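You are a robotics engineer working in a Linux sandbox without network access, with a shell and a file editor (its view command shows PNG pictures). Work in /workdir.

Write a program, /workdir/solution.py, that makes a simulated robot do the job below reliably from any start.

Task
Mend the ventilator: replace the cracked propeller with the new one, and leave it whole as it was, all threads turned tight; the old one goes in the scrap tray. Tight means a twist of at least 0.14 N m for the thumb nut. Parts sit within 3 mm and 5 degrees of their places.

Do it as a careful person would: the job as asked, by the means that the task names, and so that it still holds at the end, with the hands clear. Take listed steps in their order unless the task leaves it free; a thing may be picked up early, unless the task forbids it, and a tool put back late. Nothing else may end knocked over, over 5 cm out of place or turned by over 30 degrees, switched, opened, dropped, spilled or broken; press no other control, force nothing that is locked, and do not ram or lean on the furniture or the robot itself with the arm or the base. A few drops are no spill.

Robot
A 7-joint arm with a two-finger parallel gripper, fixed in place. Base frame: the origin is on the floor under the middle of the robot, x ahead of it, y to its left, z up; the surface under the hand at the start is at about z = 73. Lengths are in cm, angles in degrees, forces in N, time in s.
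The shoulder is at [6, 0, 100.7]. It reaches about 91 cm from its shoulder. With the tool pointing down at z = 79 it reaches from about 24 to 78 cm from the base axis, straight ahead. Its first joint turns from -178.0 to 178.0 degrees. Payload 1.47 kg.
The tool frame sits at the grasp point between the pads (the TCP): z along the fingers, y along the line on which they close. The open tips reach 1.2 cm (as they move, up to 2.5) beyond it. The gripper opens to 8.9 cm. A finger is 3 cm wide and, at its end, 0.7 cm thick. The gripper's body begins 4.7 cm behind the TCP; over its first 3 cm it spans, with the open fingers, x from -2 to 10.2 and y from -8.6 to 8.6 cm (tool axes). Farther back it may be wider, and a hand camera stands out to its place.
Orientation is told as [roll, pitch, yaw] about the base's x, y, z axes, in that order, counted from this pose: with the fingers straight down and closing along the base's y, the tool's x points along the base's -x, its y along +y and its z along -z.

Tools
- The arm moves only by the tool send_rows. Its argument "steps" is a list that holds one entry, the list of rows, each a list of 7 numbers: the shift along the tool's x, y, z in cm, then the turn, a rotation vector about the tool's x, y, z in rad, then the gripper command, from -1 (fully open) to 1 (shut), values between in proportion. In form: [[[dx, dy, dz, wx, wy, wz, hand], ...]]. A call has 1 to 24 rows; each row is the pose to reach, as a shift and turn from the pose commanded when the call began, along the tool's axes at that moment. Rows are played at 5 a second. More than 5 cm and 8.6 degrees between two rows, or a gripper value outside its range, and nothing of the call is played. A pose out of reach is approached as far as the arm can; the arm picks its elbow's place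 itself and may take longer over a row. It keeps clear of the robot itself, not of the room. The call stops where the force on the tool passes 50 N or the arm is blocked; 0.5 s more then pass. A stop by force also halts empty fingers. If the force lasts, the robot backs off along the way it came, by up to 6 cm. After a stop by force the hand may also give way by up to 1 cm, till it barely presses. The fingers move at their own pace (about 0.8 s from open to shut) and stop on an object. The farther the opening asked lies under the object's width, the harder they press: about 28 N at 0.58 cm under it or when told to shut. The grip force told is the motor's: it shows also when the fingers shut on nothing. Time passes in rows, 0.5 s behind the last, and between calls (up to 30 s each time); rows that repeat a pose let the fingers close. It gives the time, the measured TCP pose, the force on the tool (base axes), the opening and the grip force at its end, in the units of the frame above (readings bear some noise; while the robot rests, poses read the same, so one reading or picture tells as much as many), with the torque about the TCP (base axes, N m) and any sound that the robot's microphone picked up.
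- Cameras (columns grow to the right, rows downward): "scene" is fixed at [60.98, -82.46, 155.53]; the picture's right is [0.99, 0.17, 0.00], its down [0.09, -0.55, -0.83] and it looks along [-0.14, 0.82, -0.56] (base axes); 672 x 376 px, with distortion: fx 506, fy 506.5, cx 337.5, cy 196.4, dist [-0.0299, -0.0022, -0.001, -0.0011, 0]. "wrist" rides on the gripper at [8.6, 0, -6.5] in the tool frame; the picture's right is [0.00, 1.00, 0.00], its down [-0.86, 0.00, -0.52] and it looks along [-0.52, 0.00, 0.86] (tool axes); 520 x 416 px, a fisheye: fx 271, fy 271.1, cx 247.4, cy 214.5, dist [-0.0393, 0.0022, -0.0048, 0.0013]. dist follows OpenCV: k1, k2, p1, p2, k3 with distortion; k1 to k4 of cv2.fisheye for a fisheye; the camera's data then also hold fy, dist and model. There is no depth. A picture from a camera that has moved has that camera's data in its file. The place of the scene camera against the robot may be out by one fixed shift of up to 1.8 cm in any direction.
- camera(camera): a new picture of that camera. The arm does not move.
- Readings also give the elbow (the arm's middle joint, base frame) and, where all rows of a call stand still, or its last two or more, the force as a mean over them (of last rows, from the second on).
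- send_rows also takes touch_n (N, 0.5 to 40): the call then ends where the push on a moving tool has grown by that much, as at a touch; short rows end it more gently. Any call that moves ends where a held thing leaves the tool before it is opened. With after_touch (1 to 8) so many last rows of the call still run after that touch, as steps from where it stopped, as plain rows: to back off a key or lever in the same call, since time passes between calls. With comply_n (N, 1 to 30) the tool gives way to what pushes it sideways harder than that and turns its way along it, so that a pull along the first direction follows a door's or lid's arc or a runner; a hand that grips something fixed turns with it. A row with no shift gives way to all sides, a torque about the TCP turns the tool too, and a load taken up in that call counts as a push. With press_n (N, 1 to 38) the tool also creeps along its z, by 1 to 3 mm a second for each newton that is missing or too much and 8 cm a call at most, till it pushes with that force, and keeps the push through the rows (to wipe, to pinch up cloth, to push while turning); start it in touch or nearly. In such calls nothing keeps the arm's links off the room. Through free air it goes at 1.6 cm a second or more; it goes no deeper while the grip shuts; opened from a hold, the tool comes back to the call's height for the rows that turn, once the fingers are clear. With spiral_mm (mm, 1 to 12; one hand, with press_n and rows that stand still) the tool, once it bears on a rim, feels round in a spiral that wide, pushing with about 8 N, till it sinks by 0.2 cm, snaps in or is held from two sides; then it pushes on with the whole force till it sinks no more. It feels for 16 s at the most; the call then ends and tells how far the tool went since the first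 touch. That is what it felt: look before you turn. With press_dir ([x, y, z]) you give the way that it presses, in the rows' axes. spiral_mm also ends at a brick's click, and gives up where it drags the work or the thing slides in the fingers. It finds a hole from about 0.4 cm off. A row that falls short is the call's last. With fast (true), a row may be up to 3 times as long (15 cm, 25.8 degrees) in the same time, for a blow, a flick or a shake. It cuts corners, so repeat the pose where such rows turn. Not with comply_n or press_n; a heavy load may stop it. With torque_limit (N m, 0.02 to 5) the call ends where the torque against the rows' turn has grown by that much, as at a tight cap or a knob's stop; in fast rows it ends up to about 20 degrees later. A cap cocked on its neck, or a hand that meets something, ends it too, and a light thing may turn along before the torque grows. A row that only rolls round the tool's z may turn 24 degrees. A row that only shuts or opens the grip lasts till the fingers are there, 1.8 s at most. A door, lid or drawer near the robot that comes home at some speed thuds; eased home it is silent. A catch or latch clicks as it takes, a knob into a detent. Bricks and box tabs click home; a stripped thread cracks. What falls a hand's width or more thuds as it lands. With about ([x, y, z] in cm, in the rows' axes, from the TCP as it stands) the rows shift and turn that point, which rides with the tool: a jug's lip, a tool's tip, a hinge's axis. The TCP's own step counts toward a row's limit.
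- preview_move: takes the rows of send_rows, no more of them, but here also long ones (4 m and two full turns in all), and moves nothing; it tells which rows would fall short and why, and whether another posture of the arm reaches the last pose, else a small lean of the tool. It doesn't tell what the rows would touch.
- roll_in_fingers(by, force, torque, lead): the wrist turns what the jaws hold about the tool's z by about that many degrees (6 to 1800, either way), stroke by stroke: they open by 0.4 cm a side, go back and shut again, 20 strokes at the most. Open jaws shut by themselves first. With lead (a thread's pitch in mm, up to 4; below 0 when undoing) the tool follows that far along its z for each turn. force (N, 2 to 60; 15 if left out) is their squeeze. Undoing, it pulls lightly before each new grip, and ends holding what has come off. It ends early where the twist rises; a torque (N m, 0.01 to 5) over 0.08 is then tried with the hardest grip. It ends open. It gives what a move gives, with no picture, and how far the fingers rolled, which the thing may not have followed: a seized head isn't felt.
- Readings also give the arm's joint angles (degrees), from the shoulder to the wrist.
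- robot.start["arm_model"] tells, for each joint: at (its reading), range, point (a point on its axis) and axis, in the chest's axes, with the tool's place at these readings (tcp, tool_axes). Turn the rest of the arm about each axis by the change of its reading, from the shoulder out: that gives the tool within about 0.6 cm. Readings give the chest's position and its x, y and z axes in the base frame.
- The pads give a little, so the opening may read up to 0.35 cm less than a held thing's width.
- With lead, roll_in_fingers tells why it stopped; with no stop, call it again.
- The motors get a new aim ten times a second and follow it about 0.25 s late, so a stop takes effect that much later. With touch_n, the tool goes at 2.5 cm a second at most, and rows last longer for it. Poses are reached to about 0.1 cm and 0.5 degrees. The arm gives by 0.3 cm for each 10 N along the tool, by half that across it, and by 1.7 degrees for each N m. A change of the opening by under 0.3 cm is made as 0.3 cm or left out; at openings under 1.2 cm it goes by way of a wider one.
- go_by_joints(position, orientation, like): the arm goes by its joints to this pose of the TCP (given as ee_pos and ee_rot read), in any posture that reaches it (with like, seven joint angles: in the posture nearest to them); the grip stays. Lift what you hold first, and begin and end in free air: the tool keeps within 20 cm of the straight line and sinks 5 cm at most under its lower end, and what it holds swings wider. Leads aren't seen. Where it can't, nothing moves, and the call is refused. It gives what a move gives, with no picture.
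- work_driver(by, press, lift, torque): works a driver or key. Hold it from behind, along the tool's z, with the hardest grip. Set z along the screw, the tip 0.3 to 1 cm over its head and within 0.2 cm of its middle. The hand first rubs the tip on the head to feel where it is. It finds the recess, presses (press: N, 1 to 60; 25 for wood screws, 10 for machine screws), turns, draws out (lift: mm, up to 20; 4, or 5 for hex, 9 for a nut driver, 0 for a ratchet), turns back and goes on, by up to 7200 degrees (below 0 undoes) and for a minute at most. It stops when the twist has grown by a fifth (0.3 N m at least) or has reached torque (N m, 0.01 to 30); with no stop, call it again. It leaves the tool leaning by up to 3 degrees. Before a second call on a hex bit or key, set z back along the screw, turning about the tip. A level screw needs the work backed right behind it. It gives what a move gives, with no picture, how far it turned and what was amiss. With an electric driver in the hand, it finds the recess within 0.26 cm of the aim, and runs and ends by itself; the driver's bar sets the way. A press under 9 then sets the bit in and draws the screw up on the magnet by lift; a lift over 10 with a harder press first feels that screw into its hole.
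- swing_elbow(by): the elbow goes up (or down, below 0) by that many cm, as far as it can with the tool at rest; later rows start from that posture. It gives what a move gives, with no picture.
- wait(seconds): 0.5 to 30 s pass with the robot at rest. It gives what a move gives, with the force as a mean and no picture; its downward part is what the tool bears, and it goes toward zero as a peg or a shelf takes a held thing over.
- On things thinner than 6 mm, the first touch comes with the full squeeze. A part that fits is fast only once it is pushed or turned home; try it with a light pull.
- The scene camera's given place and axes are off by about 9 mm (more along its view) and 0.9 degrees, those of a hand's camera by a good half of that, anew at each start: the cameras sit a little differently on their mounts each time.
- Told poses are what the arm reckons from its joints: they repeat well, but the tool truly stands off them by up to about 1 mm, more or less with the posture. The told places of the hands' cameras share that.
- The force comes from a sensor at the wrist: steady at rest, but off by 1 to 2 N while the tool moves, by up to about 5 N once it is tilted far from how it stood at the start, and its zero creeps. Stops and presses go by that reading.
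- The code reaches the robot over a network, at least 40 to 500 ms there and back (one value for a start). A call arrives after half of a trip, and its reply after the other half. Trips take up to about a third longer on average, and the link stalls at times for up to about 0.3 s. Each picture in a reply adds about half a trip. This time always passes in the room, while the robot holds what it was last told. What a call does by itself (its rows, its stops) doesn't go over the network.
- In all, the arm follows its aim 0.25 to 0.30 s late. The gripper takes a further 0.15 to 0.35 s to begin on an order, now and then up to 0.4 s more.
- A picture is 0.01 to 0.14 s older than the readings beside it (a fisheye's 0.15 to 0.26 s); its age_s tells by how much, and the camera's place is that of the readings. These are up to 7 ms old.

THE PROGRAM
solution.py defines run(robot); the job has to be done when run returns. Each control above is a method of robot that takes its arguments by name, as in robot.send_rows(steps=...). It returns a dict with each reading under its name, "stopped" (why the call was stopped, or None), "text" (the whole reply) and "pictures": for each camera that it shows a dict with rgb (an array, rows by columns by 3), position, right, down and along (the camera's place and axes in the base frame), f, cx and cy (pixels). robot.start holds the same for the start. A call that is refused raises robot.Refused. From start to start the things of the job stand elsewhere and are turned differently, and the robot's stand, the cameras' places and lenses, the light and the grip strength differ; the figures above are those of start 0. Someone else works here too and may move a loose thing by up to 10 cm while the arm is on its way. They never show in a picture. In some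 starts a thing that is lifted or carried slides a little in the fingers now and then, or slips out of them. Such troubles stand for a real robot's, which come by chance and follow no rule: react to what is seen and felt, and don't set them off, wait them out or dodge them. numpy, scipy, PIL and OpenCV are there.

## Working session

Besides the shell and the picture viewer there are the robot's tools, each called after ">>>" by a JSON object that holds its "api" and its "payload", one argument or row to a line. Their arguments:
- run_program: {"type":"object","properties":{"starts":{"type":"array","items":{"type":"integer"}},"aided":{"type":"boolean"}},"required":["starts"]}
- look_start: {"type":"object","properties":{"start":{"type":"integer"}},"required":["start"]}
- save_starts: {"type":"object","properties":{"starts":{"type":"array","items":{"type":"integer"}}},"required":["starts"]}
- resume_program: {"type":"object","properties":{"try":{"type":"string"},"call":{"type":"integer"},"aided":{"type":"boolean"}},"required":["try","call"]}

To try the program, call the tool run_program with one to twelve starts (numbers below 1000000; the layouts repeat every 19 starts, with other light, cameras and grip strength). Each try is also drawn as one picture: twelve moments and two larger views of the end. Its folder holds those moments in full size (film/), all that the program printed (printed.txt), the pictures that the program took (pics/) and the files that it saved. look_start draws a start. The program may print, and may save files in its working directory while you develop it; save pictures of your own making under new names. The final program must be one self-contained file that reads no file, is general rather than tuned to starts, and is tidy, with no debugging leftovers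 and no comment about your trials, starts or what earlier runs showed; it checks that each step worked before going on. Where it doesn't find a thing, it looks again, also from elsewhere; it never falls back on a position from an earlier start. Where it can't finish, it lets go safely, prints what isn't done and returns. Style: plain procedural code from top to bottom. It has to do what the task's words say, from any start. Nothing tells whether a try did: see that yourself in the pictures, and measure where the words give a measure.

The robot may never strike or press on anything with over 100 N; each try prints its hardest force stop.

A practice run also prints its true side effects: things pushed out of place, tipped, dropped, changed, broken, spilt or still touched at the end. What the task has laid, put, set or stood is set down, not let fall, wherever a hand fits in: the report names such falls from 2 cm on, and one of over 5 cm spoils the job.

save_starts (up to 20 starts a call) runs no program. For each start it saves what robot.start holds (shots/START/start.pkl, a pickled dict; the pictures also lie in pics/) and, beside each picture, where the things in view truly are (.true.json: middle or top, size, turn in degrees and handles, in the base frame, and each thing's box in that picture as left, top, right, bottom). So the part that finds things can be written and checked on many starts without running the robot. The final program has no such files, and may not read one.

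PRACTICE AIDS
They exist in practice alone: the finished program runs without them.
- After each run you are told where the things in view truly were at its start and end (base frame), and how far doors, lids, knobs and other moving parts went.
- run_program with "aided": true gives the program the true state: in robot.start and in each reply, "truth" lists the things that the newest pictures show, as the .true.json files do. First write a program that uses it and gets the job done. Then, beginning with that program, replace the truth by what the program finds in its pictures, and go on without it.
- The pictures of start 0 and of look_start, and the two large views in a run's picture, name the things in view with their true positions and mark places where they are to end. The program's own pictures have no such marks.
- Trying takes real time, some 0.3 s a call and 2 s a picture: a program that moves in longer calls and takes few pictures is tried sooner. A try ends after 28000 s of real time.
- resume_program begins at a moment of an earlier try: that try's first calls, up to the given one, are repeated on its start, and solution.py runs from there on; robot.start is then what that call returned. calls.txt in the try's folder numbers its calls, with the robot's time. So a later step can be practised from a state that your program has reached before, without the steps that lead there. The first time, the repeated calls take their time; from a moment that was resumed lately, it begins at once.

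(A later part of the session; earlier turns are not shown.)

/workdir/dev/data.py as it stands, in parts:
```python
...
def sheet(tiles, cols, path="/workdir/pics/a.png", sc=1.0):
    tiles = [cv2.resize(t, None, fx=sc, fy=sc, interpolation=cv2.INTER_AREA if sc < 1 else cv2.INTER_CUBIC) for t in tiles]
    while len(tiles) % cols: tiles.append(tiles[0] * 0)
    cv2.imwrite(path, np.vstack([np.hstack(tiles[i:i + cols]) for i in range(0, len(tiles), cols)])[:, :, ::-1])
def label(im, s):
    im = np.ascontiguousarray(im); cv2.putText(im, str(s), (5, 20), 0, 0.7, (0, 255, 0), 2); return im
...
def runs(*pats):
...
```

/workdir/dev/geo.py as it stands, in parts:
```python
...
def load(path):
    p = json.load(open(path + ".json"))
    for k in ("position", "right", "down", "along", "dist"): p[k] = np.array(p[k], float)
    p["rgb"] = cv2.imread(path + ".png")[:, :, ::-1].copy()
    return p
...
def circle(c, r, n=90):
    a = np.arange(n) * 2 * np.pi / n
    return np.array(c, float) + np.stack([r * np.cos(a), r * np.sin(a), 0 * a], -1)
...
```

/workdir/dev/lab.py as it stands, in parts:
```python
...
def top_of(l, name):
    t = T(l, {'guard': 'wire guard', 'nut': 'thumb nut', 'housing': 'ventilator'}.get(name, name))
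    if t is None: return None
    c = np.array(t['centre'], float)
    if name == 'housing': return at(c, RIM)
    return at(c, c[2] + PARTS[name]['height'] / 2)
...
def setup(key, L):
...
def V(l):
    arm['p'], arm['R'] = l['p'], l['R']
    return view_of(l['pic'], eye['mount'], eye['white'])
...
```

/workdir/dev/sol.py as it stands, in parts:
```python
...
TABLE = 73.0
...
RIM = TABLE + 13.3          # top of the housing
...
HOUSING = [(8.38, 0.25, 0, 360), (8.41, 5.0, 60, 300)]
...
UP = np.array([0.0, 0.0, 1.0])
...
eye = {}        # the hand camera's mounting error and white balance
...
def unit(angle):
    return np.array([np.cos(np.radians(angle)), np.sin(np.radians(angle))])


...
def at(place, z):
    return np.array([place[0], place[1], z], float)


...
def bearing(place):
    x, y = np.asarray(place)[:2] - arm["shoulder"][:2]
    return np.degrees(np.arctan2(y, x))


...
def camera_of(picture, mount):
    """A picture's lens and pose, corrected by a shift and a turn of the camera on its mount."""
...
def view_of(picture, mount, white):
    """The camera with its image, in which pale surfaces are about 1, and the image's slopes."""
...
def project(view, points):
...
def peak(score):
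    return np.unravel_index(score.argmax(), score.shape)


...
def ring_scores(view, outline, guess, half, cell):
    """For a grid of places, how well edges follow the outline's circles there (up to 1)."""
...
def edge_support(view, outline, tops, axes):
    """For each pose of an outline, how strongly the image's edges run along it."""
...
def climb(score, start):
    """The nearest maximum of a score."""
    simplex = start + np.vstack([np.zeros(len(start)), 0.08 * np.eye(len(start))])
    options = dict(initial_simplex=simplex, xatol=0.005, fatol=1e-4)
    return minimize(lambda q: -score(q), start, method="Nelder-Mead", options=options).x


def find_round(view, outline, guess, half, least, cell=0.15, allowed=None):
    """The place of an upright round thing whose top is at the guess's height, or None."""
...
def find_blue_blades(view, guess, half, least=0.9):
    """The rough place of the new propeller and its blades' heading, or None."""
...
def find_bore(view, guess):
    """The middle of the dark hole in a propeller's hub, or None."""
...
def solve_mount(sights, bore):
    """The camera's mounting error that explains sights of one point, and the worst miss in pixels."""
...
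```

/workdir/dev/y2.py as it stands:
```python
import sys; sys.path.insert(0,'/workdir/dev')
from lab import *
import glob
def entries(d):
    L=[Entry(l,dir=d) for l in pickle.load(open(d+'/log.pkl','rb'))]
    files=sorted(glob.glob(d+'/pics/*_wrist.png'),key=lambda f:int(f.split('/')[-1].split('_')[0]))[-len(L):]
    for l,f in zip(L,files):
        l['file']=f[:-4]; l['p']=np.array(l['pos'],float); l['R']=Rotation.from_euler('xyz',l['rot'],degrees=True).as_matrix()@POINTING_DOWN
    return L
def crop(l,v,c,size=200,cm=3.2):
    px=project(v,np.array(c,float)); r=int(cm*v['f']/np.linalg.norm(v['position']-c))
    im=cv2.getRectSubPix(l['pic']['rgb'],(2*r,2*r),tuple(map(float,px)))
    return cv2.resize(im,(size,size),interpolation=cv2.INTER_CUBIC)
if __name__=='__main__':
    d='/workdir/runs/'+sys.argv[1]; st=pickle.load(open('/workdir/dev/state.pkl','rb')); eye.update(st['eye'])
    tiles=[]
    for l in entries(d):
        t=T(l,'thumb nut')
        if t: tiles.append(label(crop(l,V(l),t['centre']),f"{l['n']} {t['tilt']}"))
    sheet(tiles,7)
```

```bash
cd /workdir; grep -v wait runs/034_start72/trace.txt | awk '$1>=269' | sed 's/ventilator.*thumb/thumb/; s/; wire.*//; s/; crack.*//; s/put_nut_on\/handle\///; s/step\///' | cut -c1-200 | head -24; grep -h "roll_in" runs/034_start72/trace.txt | sed 's/.*-> //' | cut -c1-30,95-300; grep CAM runs/034_start72/trace.txt | grep -o 'ventilator \[[^;]*; new[^;]*' | uniq -c | head -30
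```

```text
269 fit_nut/slide_on_shaft/line_up/look CAM thumb [43.6, 36.1, 92.6] -76.0 0
270 t1145.8 fit_nut/slide_on_shaft/line_up/move  {'n': 4, 'd': [0.34, 0.02, 3.84]} -> [43.14, 36.0, 90.17] [0.1, -0.1, 13.9] F[0.7, -1.8, -0.9] T[0.29, 0.08, 0.05] g3.0 e128 j7=-143.6 
272 fit_nut/slide_on_shaft/line_up/look CAM thumb [43.3, 36.0, 88.7] -77.0 0
273 t1151.0 fit_nut/slide_on_shaft/lower_on/move  {'touch_n': 2.5, 'n': 10, 'd': [0.03, 0.04, 2.16]} -> [43.12, 36.04, 88.8] [0.1, -0.1, 13.9] F[0.8, -1.7, -0.5] T[0.26, 0.11, 0.03] g3.0 e128 j7=-142.
274 t1153.7 fit_nut/slide_on_shaft/stay  {'press_n': 5, 'comply_n': 2, 'n': 8, 'd': [0.0, 0.0, 0.0]} -> [43.16, 36.08, 88.8] [0.2, -0.4, 13.9] F[0.16, -2.26, 4.39] T[0.24, 0.09, 0.04] g3.0 e128 j7=-14
275 t1156.4 fit_nut/slide_on_shaft/ease_off/stay  {'press_n': 1, 'comply_n': 2, 'n': 8, 'd': [0.0, 0.0, 0.0]} -> [43.09, 36.01, 88.8] [0.1, -0.2, 13.9] F[1.24, -1.11, 2.07] T[0.24, 0.1, 0.04] g3.0 e12
276 t1158.1 fit_nut/set_fingers/stay  {'n': 1, 'd': [0.0, 0.0, 0.0]} -> [43.07, 36.01, 88.69] [0.3, 0.3, 13.9] F[0.87, -1.42, 0.3] T[0.24, 0.1, 0.04] g4.41 e128 j7=-143.2 
277 t1159.7 fit_nut/screw_on/roll/move  {'n': 3, 'd': [-0.39, 0.01, -0.01]} -> [43.43, 36.11, 88.77] [-0.3, 0.0, 13.9] F[0.8, -1.7, -0.8] T[0.27, 0.09, 0.04] g4.41 e128 j7=-142.5 
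278 t1162.9 fit_nut/screw_on/roll roll_in_fingers {'by': 720, 'force': 25, 'lead': 1.25, 'torque': 0.25} -> [43.43, 36.11, 88.77] [-0.3, 0.0, 13.9] F[0.89, -1.56, -0.81] T[0.27, 0.09, 0.04] g0.0 e128 
279 t1164.4 fit_nut/screw_on/roll/move  {'n': 2, 'd': [-0.02, -0.0, 0.07]} -> [43.43, 36.08, 88.66] [0.1, -0.2, 13.9] F[0.9, -1.8, -0.4] T[0.26, 0.14, 0.05] g0.0 e128 j7=-142.9 
280 t1167.1 fit_nut/screw_on/roll roll_in_fingers {'by': 720, 'force': 25, 'lead': 1.25, 'torque': 0.25} -> [43.45, 36.08, 88.66] [0.1, -0.2, 13.9] F[0.94, -1.72, -0.62] T[0.27, 0.11, 0.05] g0.0 e128 
281 t1168.6 fit_nut/screw_on/roll/move  {'n': 2, 'd': [-0.01, 0.03, -0.04]} -> [43.43, 36.21, 88.78] [0.1, -0.2, 13.9] F[1.1, -1.8, -0.8] T[0.29, 0.13, 0.06] g0.0 e127 j7=-142.8 
282 t1170.1 fit_nut/screw_on/roll/move  {'n': 2, 'd': [0.0, -0.1, 0.08]} -> [43.5, 36.07, 88.66] [-0.2, 0.4, 13.9] F[1.1, -1.3, -1.0] T[0.23, 0.15, 0.04] g0.0 e127 j7=-142.8 
283 t1172.8 fit_nut/screw_on/roll roll_in_fingers {'by': 720, 'force': 25, 'lead': 1.25, 'torque': 0.25} -> [43.5, 36.07, 88.66] [-0.2, 0.4, 13.9] F[1.07, -1.54, -0.94] T[0.25, 0.11, 0.04] g0.0 e127 j
284 t1174.3 fit_nut/screw_on/roll/move  {'n': 2, 'd': [0.04, 0.05, -0.04]} -> [43.47, 36.05, 88.65] [0.1, -0.2, 13.9] F[1.2, -1.6, -0.7] T[0.25, 0.17, 0.04] g0.0 e128 j7=-142.9 
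285 t1176.8 fit_nut/screw_on/roll roll_in_fingers {'by': 720, 'force': 25, 'lead': 1.25, 'torque': 0.25} -> [43.49, 36.06, 88.65] [0.1, -0.2, 13.9] F[1.13, -1.45, -0.95] T[0.23, 0.13, 0.04] g0.0 e128 
286 t1178.3 fit_nut/screw_on/roll/move  {'n': 2, 'd': [0.03, 0.06, -0.05]} -> [43.39, 36.17, 88.76] [0.1, -0.2, 13.9] F[1.1, -1.5, -1.0] T[0.24, 0.14, 0.05] g0.0 e128 j7=-142.8 
287 t1179.8 fit_nut/screw_on/roll/move  {'n': 2, 'd': [-0.04, -0.07, 0.06]} -> [43.49, 36.09, 88.65] [-0.2, 0.4, 13.9] F[1.2, -1.8, -0.7] T[0.28, 0.14, 0.04] g0.0 e127 j7=-142.8 
288 t1182.3 fit_nut/screw_on/roll roll_in_fingers {'by': 720, 'force': 25, 'lead': 1.25, 'torque': 0.25} -> [43.47, 36.09, 88.65] [-0.2, 0.4, 13.9] F[1.27, -1.59, -0.39] T[0.27, 0.11, 0.05] g0.0 e127 
289 t1183.8 fit_nut/screw_on/roll/move  {'n': 2, 'd': [0.01, 0.02, -0.05]} -> [43.47, 36.08, 88.76] [0.1, -0.2, 13.9] F[1.3, -1.3, -1.1] T[0.2, 0.18, 0.05] g0.0 e128 j7=-142.9 
290 t1186.3 fit_nut/screw_on/roll roll_in_fingers {'by': 720, 'force': 25, 'lead': 1.25, 'torque': 0.25} -> [43.48, 36.09, 88.77] [0.1, -0.2, 13.9] F[1.06, -1.52, -0.86] T[0.23, 0.1, 0.04] g0.0 e128 j
291 t1187.8 fit_nut/screw_on/roll/move  {'n': 2, 'd': [0.02, 0.03, 0.07]} -> [43.34, 36.11, 88.65] [0.1, -0.2, 13.9] F[1.0, -1.7, -0.6] T[0.26, 0.12, 0.04] g0.0 e128 j7=-142.9 
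292 t1189.3 fit_nut/screw_on/roll/move  {'n': 2, 'd': [-0.11, -0.03, -0.05]} -> [43.55, 36.12, 88.72] [-0.2, 0.4, 13.9] F[1.0, -1.8, -0.6] T[0.28, 0.11, 0.04] g0.0 e127 j7=-142.8 
293 t1190.9 fit_nut/screw_on/roll/move  {'n': 2, 'd': [0.1, 0.01, 0.02]} -> [43.42, 36.08, 88.67] [0.1, -0.1, 13.9] F[1.1, -1.5, -0.9] T[0.24, 0.13, 0.04] g0.0 e128 j7=-142.9 
[43.91, 35.96, 88.35] [-0.2, -58.5 fingers rolled: -720.0 | strokes: 6
[43.97, 35.91, 88.81] [-0.9, - j7=-58.3 fingers rolled: -720.0 | strokes: 6
[43.95, 35.94, 89.39] [-0.7, -=-58.8 fingers rolled: -720.0 | strokes: 6 | stopped: it has come off its thread and is still held
[43.76, 35.91, 88.9] [0.1, -0.7=25.4 fingers rolled: 720.0 | strokes: 4
[43.73, 35.97, 88.37] [-0.2, 0 j7=26.0 fingers rolled: 720.0 | strokes: 6
[43.67, 36.02, 88.17] [0.7, 0.j7=27.1 fingers rolled: 720.0 | strokes: 6
[43.72, 35.98, 87.98] [0.0, -0 j7=26.6 fingers rolled: 720.0 | strokes: 6
[43.72, 35.96, 87.92] [-0.4, 0 j7=27.0 fingers rolled: 720.0 | strokes: 6
[43.83, 35.9, 88.02] [-0.4, -0 j7=26.6 fingers rolled: 720.0 | strokes: 6
[43.65, 35.91, 87.93] [-0.3, 0 j7=27.7 fingers rolled: 720.0 | strokes: 6
[43.71, 35.97, 88.51] [0.0, 0.=-88.2 fingers rolled: -720.0 | strokes: 5
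[43.7, 35.98, 88.85] [0.3, -0.4.5 fingers rolled: -250.0 | strokes: 2 | stopped: it has come off its thread and is still held
[43.43, 36.11, 88.77] [-0.3, 0=-142.5 fingers rolled: 0.0 | strokes: 0 | stopped: the jaws are shut, and hold nothing
[43.45, 36.08, 88.66] [0.1, -0=-142.9 fingers rolled: 0.0 | strokes: 0 | stopped: the jaws are shut, and hold nothing
[43.5, 36.07, 88.66] [-0.2, 0.-142.8 fingers rolled: 0.0 | strokes: 0 | stopped: the jaws are shut, and hold nothing
[43.49, 36.06, 88.65] [0.1, -0=-142.9 fingers rolled: 0.0 | strokes: 0 | stopped: the jaws are shut, and hold nothing
[43.47, 36.09, 88.65] [-0.2, 0=-142.8 fingers rolled: 0.0 | strokes: 0 | stopped: the jaws are shut, and hold nothing
[43.48, 36.09, 88.77] [0.1, -0-142.9 fingers rolled: 0.0 | strokes: 0 | stopped: the jaws are shut, and hold nothing
[43.43, 36.09, 88.68] [0.1, -0=-142.9 fingers rolled: 0.0 | strokes: 0 | stopped: the jaws are shut, and hold nothing
     15 ventilator [43.9, 36.0, 79.6] -46.0 0; new [55.3, 11.1, 74.6] -117.0 0
     15 ventilator [43.9, 35.9, 79.6] -46.0 0; new [55.3, 11.1, 74.6] -117.0 0
      1 ventilator [43.9, 35.9, 79.6] -46.0 0; new [43.5, 36.0, 91.3] -143.0 0
      1 ventilator [43.9, 35.9, 79.6] -46.0 0; new [43.5, 36.2, 89.2] -143.0 1
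      1 ventilator [43.9, 35.9, 79.6] -46.0 0; new [43.5, 36.0, 91.3] -143.0 1
      1 ventilator [43.9, 35.9, 79.6] -46.0 0; new [43.5, 36.1, 89.2] -144.0 1
      1 ventilator [43.9, 35.9, 79.6] -46.0 0; new [43.5, 36.0, 91.3] -143.0 1
      1 ventilator [43.9, 35.9, 79.6] -46.0 0; new [43.6, 36.3, 89.2] -143.0 1
      8 ventilator [43.9, 35.9, 79.6] -46.0 0; new [43.9, 35.9, 83.4] -145.0 0
      6 ventilator [43.9, 36.0, 79.6] -46.0 0; new [43.9, 35.9, 83.4] 164.0 0
      8 ventilator [43.9, 36.0, 79.6] -46.0 0; new [43.9, 35.9, 83.4] 165.0 0
```

```bash
cd /workdir/dev; cat > y9.py <<'E'
from y2 import *
for k,L in runs('034').items():
    st=pickle.load(open(L[0]['dir']+'/state_remove_guard.pkl','rb')); eye.update(st['eye'])
    errs=[]
    for l in L:
        if 'locate_housing' in l['tag'] and l['truth'] and T(l,'ventilator'):
            t=top_of(l,'housing'); p=find_round(V(l),HOUSING,t,3,0.42)
            if p is not None: errs.append((l['rot'][2],*(p-t)[:2]))
    e=np.array(errs)
    print(k,np.round(eye['mount'][:3],2),np.round(np.degrees(eye['mount'][3:]),2),'max err',np.round(np.linalg.norm(e[:,1:],axis=1).max(),2) if len(e) else None)
    if k.endswith('72'):
        print(np.round(e,2).tolist())
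        sights=[];tiles=[]
        for l in L:
            if l['tag'].endswith('calibrate/look'):
                g=top_of(l,'new propeller'); g[2]=TABLE+3.2
                v=view_of(l['pic'],np.zeros(6),eye['white']); b=find_blue_blades(v,g,4); bore=find_bore(v,b[0] if b else g)
                print(l['n'],g,bore if bore is None else np.round(bore-g,2))
                tiles.append(label(crop(l,v,g,260,2.6),l['n']))
                if bore is not None: sights.append((v['picture'],project(v,bore)))
        m,miss=solve_mount(sights,g); print(np.round(m,3),miss); sheet(tiles,5)
E
python3 y9.py
```

```text
034_start62 [-0.21 -0.94 -0.06] [ 0.13  0.06 -0.07] max err 0.09
034_start63 [0.11 0.12 0.67] [0.07 0.03 0.45] max err 0.22
034_start64 [ 0.47  0.05 -1.  ] [ 0.22 -0.02  0.04] max err 0.12
034_start65 [-0.02 -0.1   0.58] [-0.15 -0.23  0.06] max err 0.1
034_start66 [ 0.34 -0.27  0.04] [ 0.43 -0.02  0.31] max err 0.14
034_start67 [-0.15 -0.38 -0.2 ] [ 0.6  -0.39  0.24] max err 0.13
034_start68 [-0.15 -0.25 -0.48] [ 0.75 -0.22 -0.21] max err 0.13
034_start69 [-0.02  0.34 -0.61] [ 0.22 -0.23 -0.33] max err 0.15
034_start70 [ 0.05  0.23 -0.21] [0.61 0.81 0.03] max err 0.06
034_start71 [-0.05  0.57 -1.69] [ 0.38 -0.07 -0.46] max err 0.15
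034_start72 [-0.44 -0.37 -0.3 ] [ 0.21 -0.1   0.95] max err 0.5
[[-45.1, 0.09, -0.15], [-39.9, -0.38, 0.22], [-79.5, -0.26, 0.36], [10.1, -0.5, 0.06], [-85.7, -0.43, 0.2], [-170.0, -0.06, 0.13], [-44.9, -0.4, 0.16], [13.9, -0.48, 0.03]]
11 [55.3 11.1 76.2] [0.16 0.47 0.  ]
14 [55.3 11.1 76.2] [0.24 0.44 0.  ]
17 [55.3 11.1 76.2] [ 0.19 -0.33  0.  ]
20 [55.3 11.1 76.2] [-0.57 -0.3   0.  ]
23 [55.3 11.1 76.2] [-0.52  0.48  0.  ]
26 [55.3 11.1 76.2] [-0.59  0.41  0.  ]
29 [55.3 11.1 76.2] [-0.76  0.25  0.  ]
32 [55.3 11.1 76.2] [-0.61 -0.48  0.  ]
35 [55.3 11.1 76.2] [ 0.37 -0.61  0.  ]
38 [55.3 11.1 76.2] [0.26 0.18 0.  ]
[-0.443 -0.365 -0.304  0.004 -0.002  0.017] 0.8665481691376158
034_start73 [ 0.04  0.76 -0.82] [-0.34 -0.11 -0.08] max err 0.08
```

View /workdir/pics/a.png

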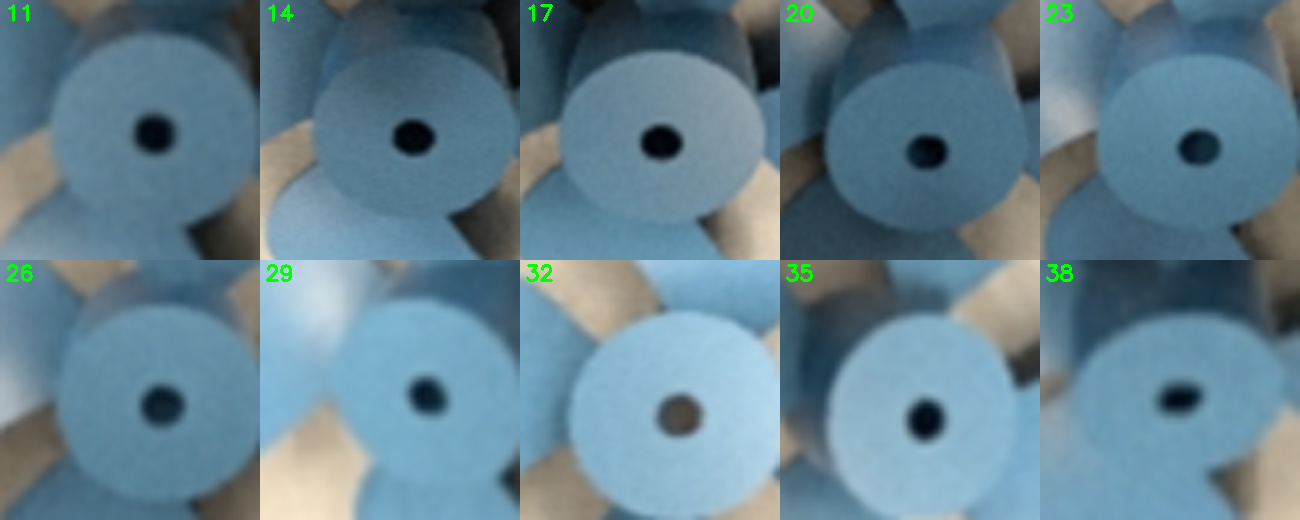

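```bash
cd /workdir/dev; cat > y10.py <<'E'
from y2 import *
L=runs('034')['034_start72']; st=pickle.load(open(L[0]['dir']+'/state_remove_guard.pkl','rb')); eye.update(st['eye'])
tiles=[]
for l in [l for l in L if 'locate_housing' in l['tag']][:4]:
    v=V(l); t=top_of(l,'housing'); p=find_round(v,HOUSING,t,3,0.42); cells,sc=ring_scores(v,HOUSING,t,3,0.15)
    print(l['n'],np.round(p-t,2),np.round(cells[peak(sc)]-t[:2],2),sc.max(),[edge_support(v,HOUSING,q[None],UP[None])[0] for q in (p,t)])
    im=cv2.resize(l['pic']['rgb'],None,fx=2,fy=2,interpolation=cv2.INTER_CUBIC)
    for c,col in ((p,(255,0,0)),(t,(0,255,0))):
        for r,d,_,_ in HOUSING:
            for a in range(0,360,12):
                q=project(v,at(c[:2]+r*unit(a),c[2]-d))*2+0.5; cv2.circle(im,tuple(np.round(q).astype(int)),1,col,-1)
    tiles.append(im[100:760,170:850])
sheet(tiles,2)
E
python3 y10.py
```

```text
71 [ 0.09 -0.15  0.  ] [ 0.   -0.15] 0.7598298632424728 [np.float64(0.19511029632192112), np.float64(0.15995901318184996)]
99 [-0.38  0.22  0.  ] [-0.3   0.15] 0.6400402843437536 [np.float64(0.14120931948851467), np.float64(0.09931054082485918)]
105 [-0.26  0.36  0.  ] [-0.3  0.3] 0.6501115542159593 [np.float64(0.14912930911779443), np.float64(0.1000174141528179)]
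130 [-0.5   0.06  0.  ] [-0.6  0. ] 0.6539768656802634 [np.float64(0.14538360374177262), np.float64(0.0657060675992621)]
```

View /workdir/pics/a.png

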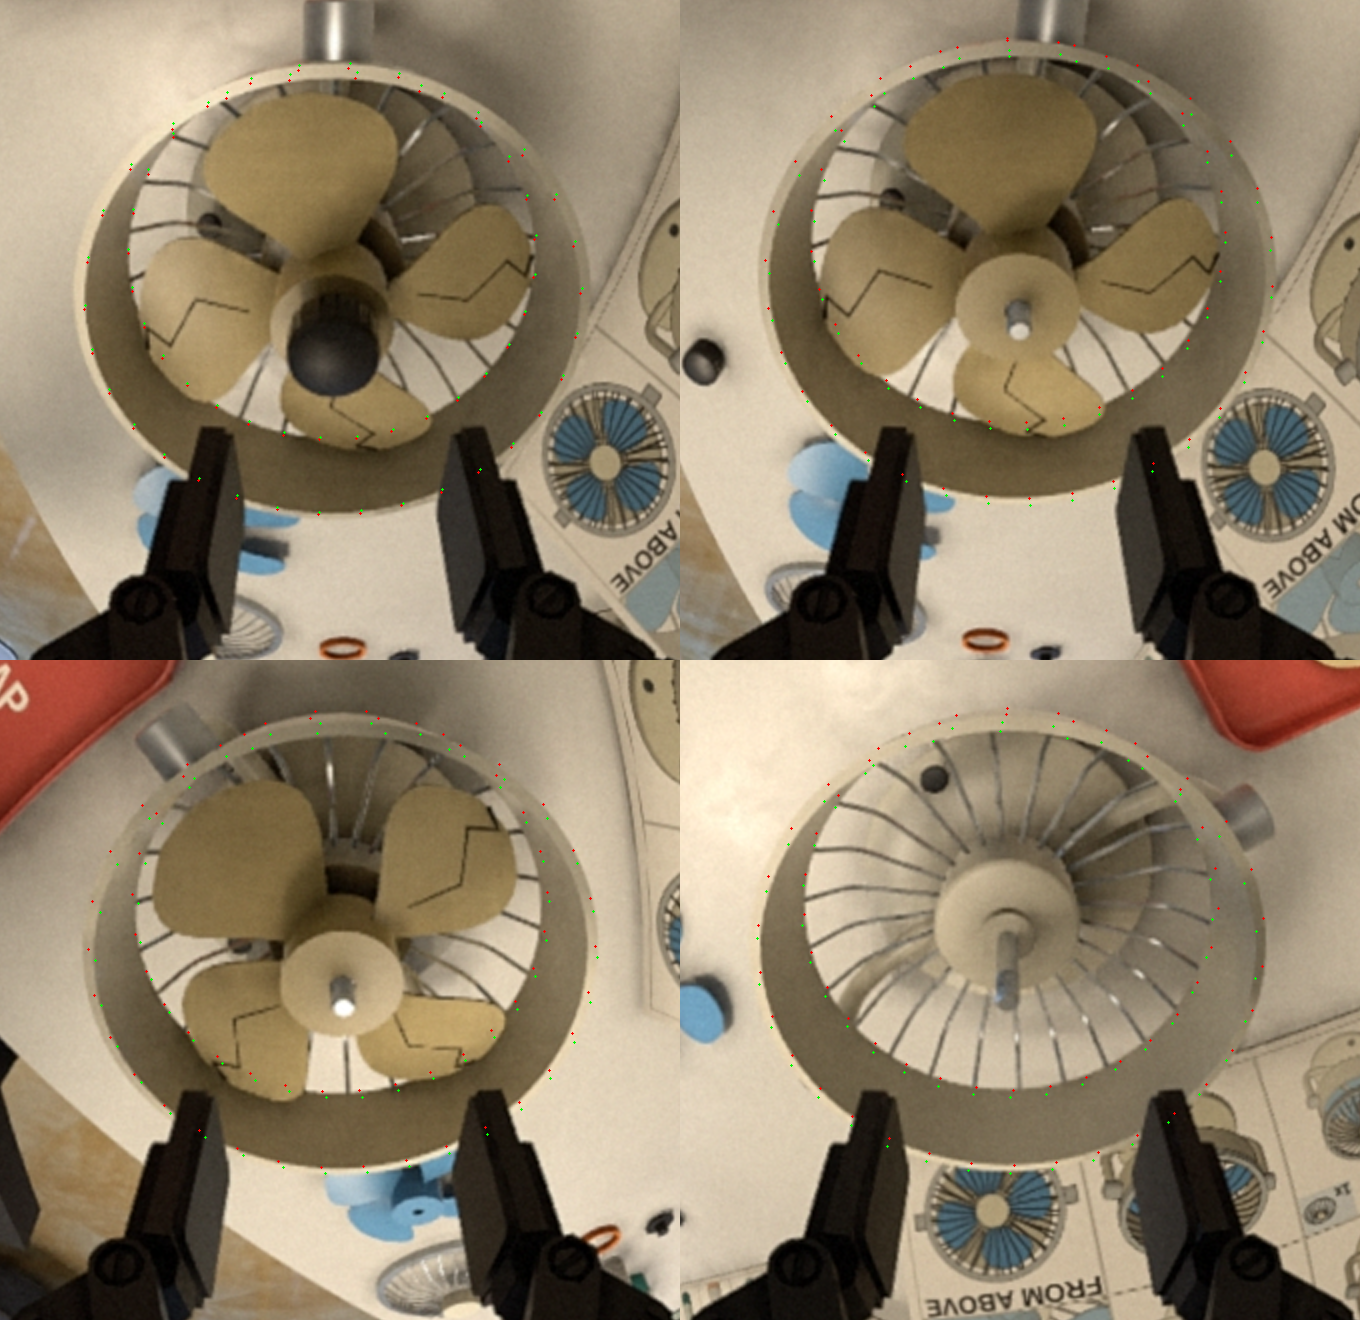

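```bash
cd /workdir/dev; cat > y11.py <<'E'
from y2 import *
def sights_of(L, white):
    out=[]
    for l in L:
        if l['tag'].endswith('calibrate/look'):
            g=top_of(l,'new propeller'); g[2]=TABLE+3.2
            v=view_of(l['pic'],np.zeros(6),white); b=find_blue_blades(v,g,4); bore=find_bore(v,b[0] if b else g)
            if bore is not None: out.append((v['picture'],project(v,bore)))
    return out[-10:],g
def free_fit(v,t):
    best=None
    for s in (-0.25,0,0.25):
        f=lambda q: edge_support(v,[(r+q[2],d,a,b) for r,d,a,b in HOUSING],at(q,RIM)[None],UP[None])[0]
        q=climb(f,np.array([t[0],t[1],s]))
        if best is None or f(q)>best[0]: best=(f(q),q)
    return best[1]-[t[0],t[1],0]
if __name__=='__main__':
  for k,L in runs('023','024','034').items():
    m,white,miss,n=setup(k,L); S,g=sights_of(L,white)
    E=[];F=[]
    for l in L:
        if 'locate_housing' in l['tag'] and l['truth'] and T(l,'ventilator'):
            t=top_of(l,'housing'); v=V(l); p=find_round(v,HOUSING,t,3,0.42)
            if p is not None: E.append((p-t)@l['R'][:,:2]); q=free_fit(v,t); F.append([*(at(q,0)@l['R'][:,:2]),q[2]])
    E=np.array(E);F=np.array(F)
    print(k,f'miss {miss:.2f}','err tool x,y',np.round(np.median(E,0),2),'max',np.round(np.abs(E).max(),2),'| free',np.round(np.median(F,0),2),'sd',np.round(F.std(0),2))
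    if k.endswith('72'):
        R=[project(camera_of(p,m),g)-px for p,px in S]; print(np.round(np.array(R),2).tolist()); print({q:S[0][0][q] for q in ('f','fy','cx','cy','dist')})
E
python3 y11.py
```

```text
023_start44 miss 0.33 err tool x,y [ 0.1  -0.01] max 0.17 | free [ 0.13 -0.02 -0.03] sd [0.09 0.1  0.01]
023_start45 miss 0.30 err tool x,y [ 0.01 -0.02] max 0.1 | free [ 0.02 -0.02 -0.02] sd [0.03 0.05 0.01]
023_start46 miss 0.58 err tool x,y [ 0.06 -0.01] max 0.11 | free [ 0.06 -0.    0.04] sd [0.02 0.02 0.01]
023_start47 miss 0.27 err tool x,y [0. 0.] max 0.04 | free [ 0.02 -0.01 -0.03] sd [0.03 0.03 0.01]
023_start48 miss 0.52 err tool x,y [ 0.06 -0.09] max 0.13 | free [ 0.07 -0.09 -0.01] sd [0.08 0.06 0.01]
023_start49 miss 1.19 err tool x,y [-0.05  0.04] max 0.12 | free [0.06 0.08 0.1 ] sd [0.05 0.07 0.01]
023_start50 miss 0.30 err tool x,y [-0.    0.02] max 0.06 | free [ 0.01  0.03 -0.02] sd [0.03 0.02 0.01]
023_start51 miss 0.43 err tool x,y [-0.04  0.04] max 0.09 | free [-0.02  0.03 -0.05] sd [0.05 0.04 0.01]
023_start52 miss 0.31 err tool x,y [0.19 0.01] max 0.23 | free [ 0.19  0.01 -0.02] sd [0.07 0.08 0.01]
023_start53 miss 0.24 err tool x,y [ 0.06 -0.01] max 0.08 | free [ 0.06 -0.01 -0.02] sd [0.05 0.04 0.02]
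023_start54 miss 0.30 err tool x,y [0.02 0.02] max 0.07 | free [ 0.02  0.02 -0.  ] sd [0.03 0.02 0.01]
023_start55 miss 0.27 err tool x,y [0.02 0.01] max 0.07 | free [ 0.03 -0.   -0.06] sd [0.03 0.02 0.01]
024_start56 miss 0.22 err tool x,y [ 0.   -0.05] max 0.07 | free [ 0.01 -0.06 -0.02] sd [0.04 0.03 0.01]
024_start57 miss 0.29 err tool x,y [-0.03 -0.02] max 0.08 | free [-0.03 -0.    0.02] sd [0.02 0.03 0.01]
024_start58 miss 0.35 err tool x,y [ 0.11 -0.06] max 0.19 | free [ 0.11 -0.04 -0.03] sd [0.09 0.05 0.01]
024_start59 miss 0.19 err tool x,y [-0.    0.02] max 0.06 | free [-0.    0.01 -0.04] sd [0.03 0.04 0.01]
024_start60 miss 0.26 err tool x,y [ 0.01 -0.07] max 0.13 | free [ 0.01 -0.07 -0.  ] sd [0.08 0.06 0.01]
024_start61 miss 0.58 err tool x,y [-0.05  0.07] max 0.15 | free [-0.05  0.08  0.02] sd [0.08 0.06 0.02]
034_start62 miss 0.14 err tool x,y [-0.03  0.02] max 0.09 | free [-0.02  0.02 -0.03] sd [0.04 0.05 0.01]
034_start63 miss 0.42 err tool x,y [0.02 0.17] max 0.21 | free [ 0.04  0.16 -0.07] sd [0.11 0.09 0.01]
034_start64 miss 0.47 err tool x,y [-0.07  0.09] max 0.09 | free [-0.08  0.09 -0.02] sd [0. 0. 0.]
034_start65 miss 0.23 err tool x,y [ 0.03 -0.05] max 0.1 | free [ 0.03 -0.06 -0.03] sd [0.04 0.04 0.  ]
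034_start66 miss 0.31 err tool x,y [ 0.02 -0.08] max 0.14 | free [ 0.04 -0.09 -0.02] sd [0.05 0.08 0.01]
034_start67 miss 0.24 err tool x,y [-0.02 -0.06] max 0.12 | free [-0.02 -0.06 -0.  ] sd [0.05 0.08 0.01]
034_start68 miss 0.49 err tool x,y [ 0.02 -0.03] max 0.1 | free [ 0.01 -0.03 -0.  ] sd [0.05 0.06 0.01]
034_start69 miss 0.32 err tool x,y [-0.03 -0.04] max 0.15 | free [-0.03 -0.03  0.01] sd [0.07 0.08 0.01]
034_start70 miss 0.32 err tool x,y [0.   0.02] max 0.06 | free [0.   0.02 0.01] sd [0.02 0.02 0.01]
034_start71 miss 0.31 err tool x,y [-0.1   0.04] max 0.15 | free [-0.09  0.02 -0.04] sd [0.08 0.06 0.01]
034_start72 miss 0.87 err tool x,y [ 0.4  -0.11] max 0.48 | free [ 0.13 -0.09 -0.19] sd [0.17 0.11 0.05]
[[-0.04, 2.39], [-1.0, 2.31], [2.74, 0.64], [0.6, -2.25], [-2.73, -0.67], [-1.62, 0.19], [-2.3, -0.47], [0.92, -2.23], [0.73, 0.17], [0.44, 0.69]]
{'f': 271.0, 'fy': 271.1, 'cx': 247.4, 'cy': 214.5, 'dist': array([-0.0393,  0.0022, -0.0048,  0.0013])}
034_start73 miss 0.28 err tool x,y [-0.    0.05] max 0.08 | free [ 0.02  0.03 -0.04] sd [0.03 0.01 0.01]
```

```bash
cd /workdir/dev; cat > y12.py <<'E'
from y11 import *
def fit(sights,bore,loss='linear'):
    def misses(q):
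        point = at(q[6:], bore[2])
        seen = [(project(camera_of(picture, q[:6]), point) - pixel) / 0.25 for picture, pixel in sights]
        return np.concatenate(seen + [q[:3] / 0.4, q[3:6] / 0.006])
    return least_squares(misses, np.append(np.zeros(6), bore[:2]), x_scale=[1, 1, 1, 0.02, 0.02, 0.02, 1, 1],loss=loss)
if __name__=='__main__':
  R=runs('023','024','034'); A=[]
  for k,L in R.items():
    m,white,miss,n=setup(k,L); S,g=sights_of(L,white); f=fit(S,g); r=(f.fun[:-6]*0.25).reshape(-1,2)
    if len(r)==10: A.append(r)
    if miss>0.5:
        print(k,np.round(f.x[:3],2),np.round(np.degrees(f.x[3:6]),2),np.round(f.x[6:]-g[:2],2),' '.join(f'({a:.1f},{b:.1f})' for a,b in r))
        if k.endswith('72'):
            for l in L:
                if l['tag'].endswith('calibrate/look'): print('   ',l['n'],l['pos'],l['rot'],l['joints'],l['pic'].get('age_s'))
  A=np.array(A); print(np.round(A.mean(0),2).tolist()); print(np.round(A.std(0),2).tolist())
  C=np.linalg.inv(f.jac.T@f.jac); print(np.round(np.sqrt(np.diag(C)),3))
E
python3 y12.py
```

```text
023_start46 [-0.44 -0.13 -0.12] [ 0.2  -0.15  0.07] [0.01 0.05] (0.4,-0.2) (-0.2,0.2) (0.0,-0.0) (-0.0,-0.1) (0.0,-0.4) (0.4,0.2) (-0.2,0.4) (-0.3,-0.2) (0.1,0.6) (-0.0,-0.4)
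023_start48 [-0.3   0.15 -1.14] [-0.32  0.11  0.05] [-0.12  0.02] (-0.0,-0.0) (0.1,0.5) (-0.2,-0.2) (-0.1,0.1) (0.3,-0.3) (-0.2,-0.0) (0.1,-0.2) (-0.1,-0.1) (-0.1,-0.0) (0.1,0.2)
023_start49 [0.1  0.26 0.86] [0.94 0.04 0.  ] [-0.07  0.11] (0.7,-0.7) (-0.6,-0.6) (0.3,0.3) (0.4,-0.3) (-0.3,0.1) (0.3,1.2) (-0.2,0.5) (-0.4,-0.4) (-0.0,0.5) (-0.1,-0.5)
024_start61 [0.28 0.09 0.12] [0.28 0.12 0.07] [ 0.06 -0.01] (0.5,-0.6) (-0.2,-0.4) (0.1,0.3) (0.3,-0.1) (-0.4,0.0) (-0.0,0.6) (-0.3,0.5) (-0.0,-0.2) (-0.1,0.4) (0.2,-0.4)
034_start72 [-0.44 -0.37 -0.3 ] [ 0.21 -0.1   0.95] [-0.17  0.05] (0.3,0.7) (-0.4,-0.1) (-0.0,0.1) (-0.1,0.1) (0.1,-0.2) (0.2,0.6) (-0.8,-0.2) (0.5,-0.3) (-0.7,-0.4) (0.9,-0.4)
    11 [55.44, 11.63, 94.06] [0.1, -0.1, -6.9] [17.3, 8.5, -4.3, 111.1, 0.8, 60.2, -160.4] 0.211
    14 [55.45, 11.56, 84.01] [0.1, 0.1, -6.9] [16.3, 16.7, -3.3, 118.1, 1.5, 45.4, -161.0] 0.213
    17 [55.5, 11.59, 83.97] [-0.2, -0.1, -96.7] [29.0, 17.5, -16.7, 117.7, 6.9, 45.8, -75.0] 0.195
    20 [55.44, 11.59, 83.94] [0.3, 0.0, 173.2] [39.6, 18.8, -27.6, 117.8, 11.5, 46.2, 12.0] 0.216
    23 [55.46, 11.58, 84.06] [-0.2, -0.1, 83.1] [54.9, 22.6, -44.3, 117.5, 21.2, 47.7, 95.1] 0.205
    26 [55.45, 11.52, 93.99] [-0.2, 0.0, 83.1] [58.7, 12.5, -48.8, 111.1, 10.7, 60.8, 102.3] 0.209
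    29 [42.89, 8.63, 94.07] [0.1, 0.1, 83.4] [60.1, -21.8, -43.5, 137.0, -17.2, 60.4, 124.0] 0.205
    32 [45.65, 9.28, 93.95] [0.2, -0.3, 173.1] [81.8, -23.2, -63.2, 131.2, -23.4, 62.2, 39.0] 0.203
    35 [42.81, 8.6, 93.97] [0.0, 0.4, -96.7] [91.0, -46.9, -65.4, 134.8, -43.4, 74.3, -34.4] 0.204
    38 [42.76, 8.59, 93.98] [0.2, -0.4, -7.0] [100.9, -64.4, -66.1, 133.2, -55.9, 88.0, -113.9] 0.216
[[0.09, -0.04], [-0.11, 0.0], [0.01, 0.03], [-0.01, -0.06], [0.04, -0.03], [0.07, 0.13], [-0.04, 0.07], [-0.03, -0.13], [-0.09, 0.1], [0.08, -0.05]]
[[0.22, 0.24], [0.17, 0.22], [0.16, 0.15], [0.16, 0.17], [0.19, 0.17], [0.16, 0.3], [0.18, 0.17], [0.16, 0.11], [0.15, 0.19], [0.18, 0.18]]
[0.026 0.028 0.039 0.001 0.001 0.001 0.008 0.008]
```

```bash
cd /workdir/dev; cat > y13.py <<'E'
from y2 import *
for k,L in runs(*sys.argv[1:]).items():
    d=np.array([l['joints'][0]-bearing(l['pos']) for l in L])
    print(k,'max',np.round(d[np.abs(d).argmax()]),'|',' '.join(f'{x:.0f}' for x in d[:16]),'...',' '.join(f'{x:.0f}' for x in d[16::4]))
E
python3 y13.py 023 034 | cut -c1-200; python3 - <<'E'
import sys; sys.path.insert(0,'/workdir/dev')
from data import *
for l in runs('034')['034_start64']: print(l['n'],l['tag'][-28:],l['pos'],l['joints'])
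E
```

```text
023_start44 max 62.0 | -0 1 1 2 14 24 32 31 62 41 33 25 16 16 22 22 ... 22 -18 -24 -12 -18 -38 -6 -10 -21
023_start45 max 116.0 | 0 -25 -0 -0 -1 8 18 31 33 32 50 64 79 107 112 116 ... 113 39 22 45 43 65 52 -2 -21
023_start46 max 56.0 | 1 2 2 2 11 22 28 25 56 38 29 20 11 8 8 7 ... 12 50 7 14 -14 -33 -2 -17 -15 -35 -20 -19 -15
023_start47 max 65.0 | 4 3 2 2 15 25 34 33 65 45 37 27 19 18 23 22 ... 22 -29 -37 -20 -29 -48 -9 -16 -17
023_start48 max 79.0 | -0 3 2 3 16 28 39 41 79 55 48 42 28 31 31 31 ... 31 -25 -43 -10 -19 -6 -14 -7 -28
023_start49 max 50.0 | 1 2 1 1 10 17 24 19 50 34 25 15 6 9 12 13 ... 13 -20 -17 -12 -29 -34 -8 -11 -21
023_start50 max 132.0 | 2 4 4 3 16 30 42 46 68 93 92 99 122 113 113 113 ... 113 60 37 43 64 66 113 130 113
023_start51 max 84.0 | 3 5 5 4 18 31 41 42 84 56 52 46 30 30 36 35 ... 35 -32 -23 -28 -43 -34 -13 -12 -28
023_start52 max -142.0 | 4 -16 3 3 2 15 26 34 33 65 45 38 28 19 20 23 ... 22 -122 -140 -140 -114 -65 -45 -5 -28
023_start53 max 116.0 | 2 -18 5 5 4 13 26 42 46 49 70 79 89 113 116 114 ... 115 41 27 49 49 67 77
023_start54 max 113.0 | 1 4 4 3 12 25 39 43 45 67 76 87 112 113 111 113 ... 113 28 12 33 15 29 -16 0 -24
023_start55 max -42.0 | 3 -12 1 1 0 7 11 16 16 38 23 15 4 1 1 3 ... 4 -13 -31 -3 -2 -15 -9 -39 -14 -22 -23 -10
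034_start62 max 70.0 | 3 5 5 4 16 28 37 36 70 48 39 35 23 12 18 14 ... 14 -11 -41 -13 -11 -31 -2 -19 -11
034_start63 max 63.0 | -1 2 1 3 14 24 33 31 63 43 35 28 16 18 22 22 ... 22 -19 -24 -12 -18 -37 -5 -10 -21
034_start64 max 114.0 | 2 6 6 6 17 27 42 45 46 68 78 88 110 113 114 112 ... 112
034_start65 max 58.0 | 1 2 2 4 14 23 30 27 58 40 32 23 12 12 17 16 ... 16 -17 -37 -22 -16 -39 -4 -10 -16
034_start66 max 62.0 | 0 2 2 1 14 24 32 32 62 43 36 25 17 17 21 21 ... 21 -29 -38 -21 -29 -47 -8 -15 -17
034_start67 max 80.0 | 1 4 3 3 16 29 39 40 80 56 48 42 28 32 32 35 ... 35 -25 -45 -11 -21 -7 -14 -6 -28
034_start68 max 49.0 | 1 1 1 1 9 16 22 18 49 32 23 13 6 6 12 12 ... 12 -20 -17 -12 -28 -35 -8 -11 -20
034_start69 max 131.0 | 1 5 5 4 17 30 43 47 66 92 91 98 121 112 113 111 ... 111 59 38 43 64 68 63 113 129 113
034_start70 max 83.0 | 0 2 3 2 16 29 40 41 83 57 50 45 30 31 36 34 ... 34 -31 -23 -27 -32 -36 -39 -12 -10 -27
034_start71 max -71.0 | 5 6 5 5 16 28 37 36 71 50 40 35 23 24 29 30 ... 30 -58 -42 -26 -50 -59 -42 -5 -27
034_start72 max 114.0 | 0 4 4 3 16 26 42 46 47 69 78 88 112 114 114 114 ... 114 45 27 44 44 41 73 22 -28 -29 -17
034_start73 max 112.0 | -0 2 2 1 13 23 38 40 41 61 72 84 109 109 112 109 ... 109 31 13 35 16 26 15 -1 -25
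5 prepare/survey/look [47.85, 13.72, 112.1] [20.3, -6.6, -2.0, 99.0, -0.2, 87.5, -160.2]
8 calibrate/locate/search/look [55.15, 7.48, 93.93] [14.8, 6.8, -6.4, 113.5, 1.0, 59.8, -160.9]
11 prepare/calibrate/look [55.47, 7.27, 94.03] [14.6, 7.2, -6.6, 112.8, 1.1, 60.1, -160.8]
14 prepare/calibrate/look [55.38, 7.2, 83.98] [13.9, 15.2, -5.6, 120.2, 1.5, 44.6, -161.0]
17 prepare/calibrate/look [55.45, 7.3, 83.98] [25.6, 16.2, -17.9, 119.7, 7.0, 45.2, -74.9]
20 prepare/calibrate/look [55.43, 7.27, 84.03] [35.5, 17.1, -28.3, 120.0, 11.6, 45.2, 11.6]
23 prepare/calibrate/look [55.42, 7.27, 83.98] [49.9, 20.9, -43.8, 119.4, 19.8, 47.0, 96.1]
26 prepare/calibrate/look [55.35, 7.21, 93.99] [53.7, 10.2, -47.9, 113.0, 8.7, 60.5, 103.6]
29 prepare/calibrate/look [42.6, 5.37, 94.0] [54.1, -23.9, -42.2, 138.8, -18.4, 60.6, 125.3]
32 prepare/calibrate/look [45.47, 5.81, 93.96] [76.8, -26.7, -62.2, 132.7, -26.7, 63.3, 41.8]
35 prepare/calibrate/look [42.63, 5.39, 94.04] [86.1, -49.8, -64.4, 135.8, -44.8, 76.3, -32.8]
38 prepare/calibrate/look [42.51, 5.31, 93.97] [96.2, -67.3, -65.0, 134.2, -56.8, 90.6, -112.6]
41 prepare/locate/search/look [55.39, 7.23, 94.0] [118.7, -62.3, -80.6, 108.0, -60.9, 89.7, -119.3]
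44 prepare/locate/search/look [46.48, 32.21, 94.08] [151.5, -55.6, -86.5, 104.3, -55.8, 84.9, -93.0]
48 /approach/locate/search/look [46.4, 33.14, 94.05] [152.9, -50.1, -90.7, 103.9, -50.9, 80.4, -57.1]
69 h/locate_housing/search/look [46.31, 32.09, 93.92] [150.7, -48.4, -90.7, 105.6, -49.6, 79.5, -58.1]
71 /approach/locate/search/look [46.32, 32.08, 93.93] [150.7, -48.4, -90.7, 105.6, -49.6, 79.5, -58.1]
93 ller/locate_tray/search/look [27.04, 46.06, 93.92] [175.5, -41.8, -92.8, 108.4, -44.1, 74.8, -38.6]
```

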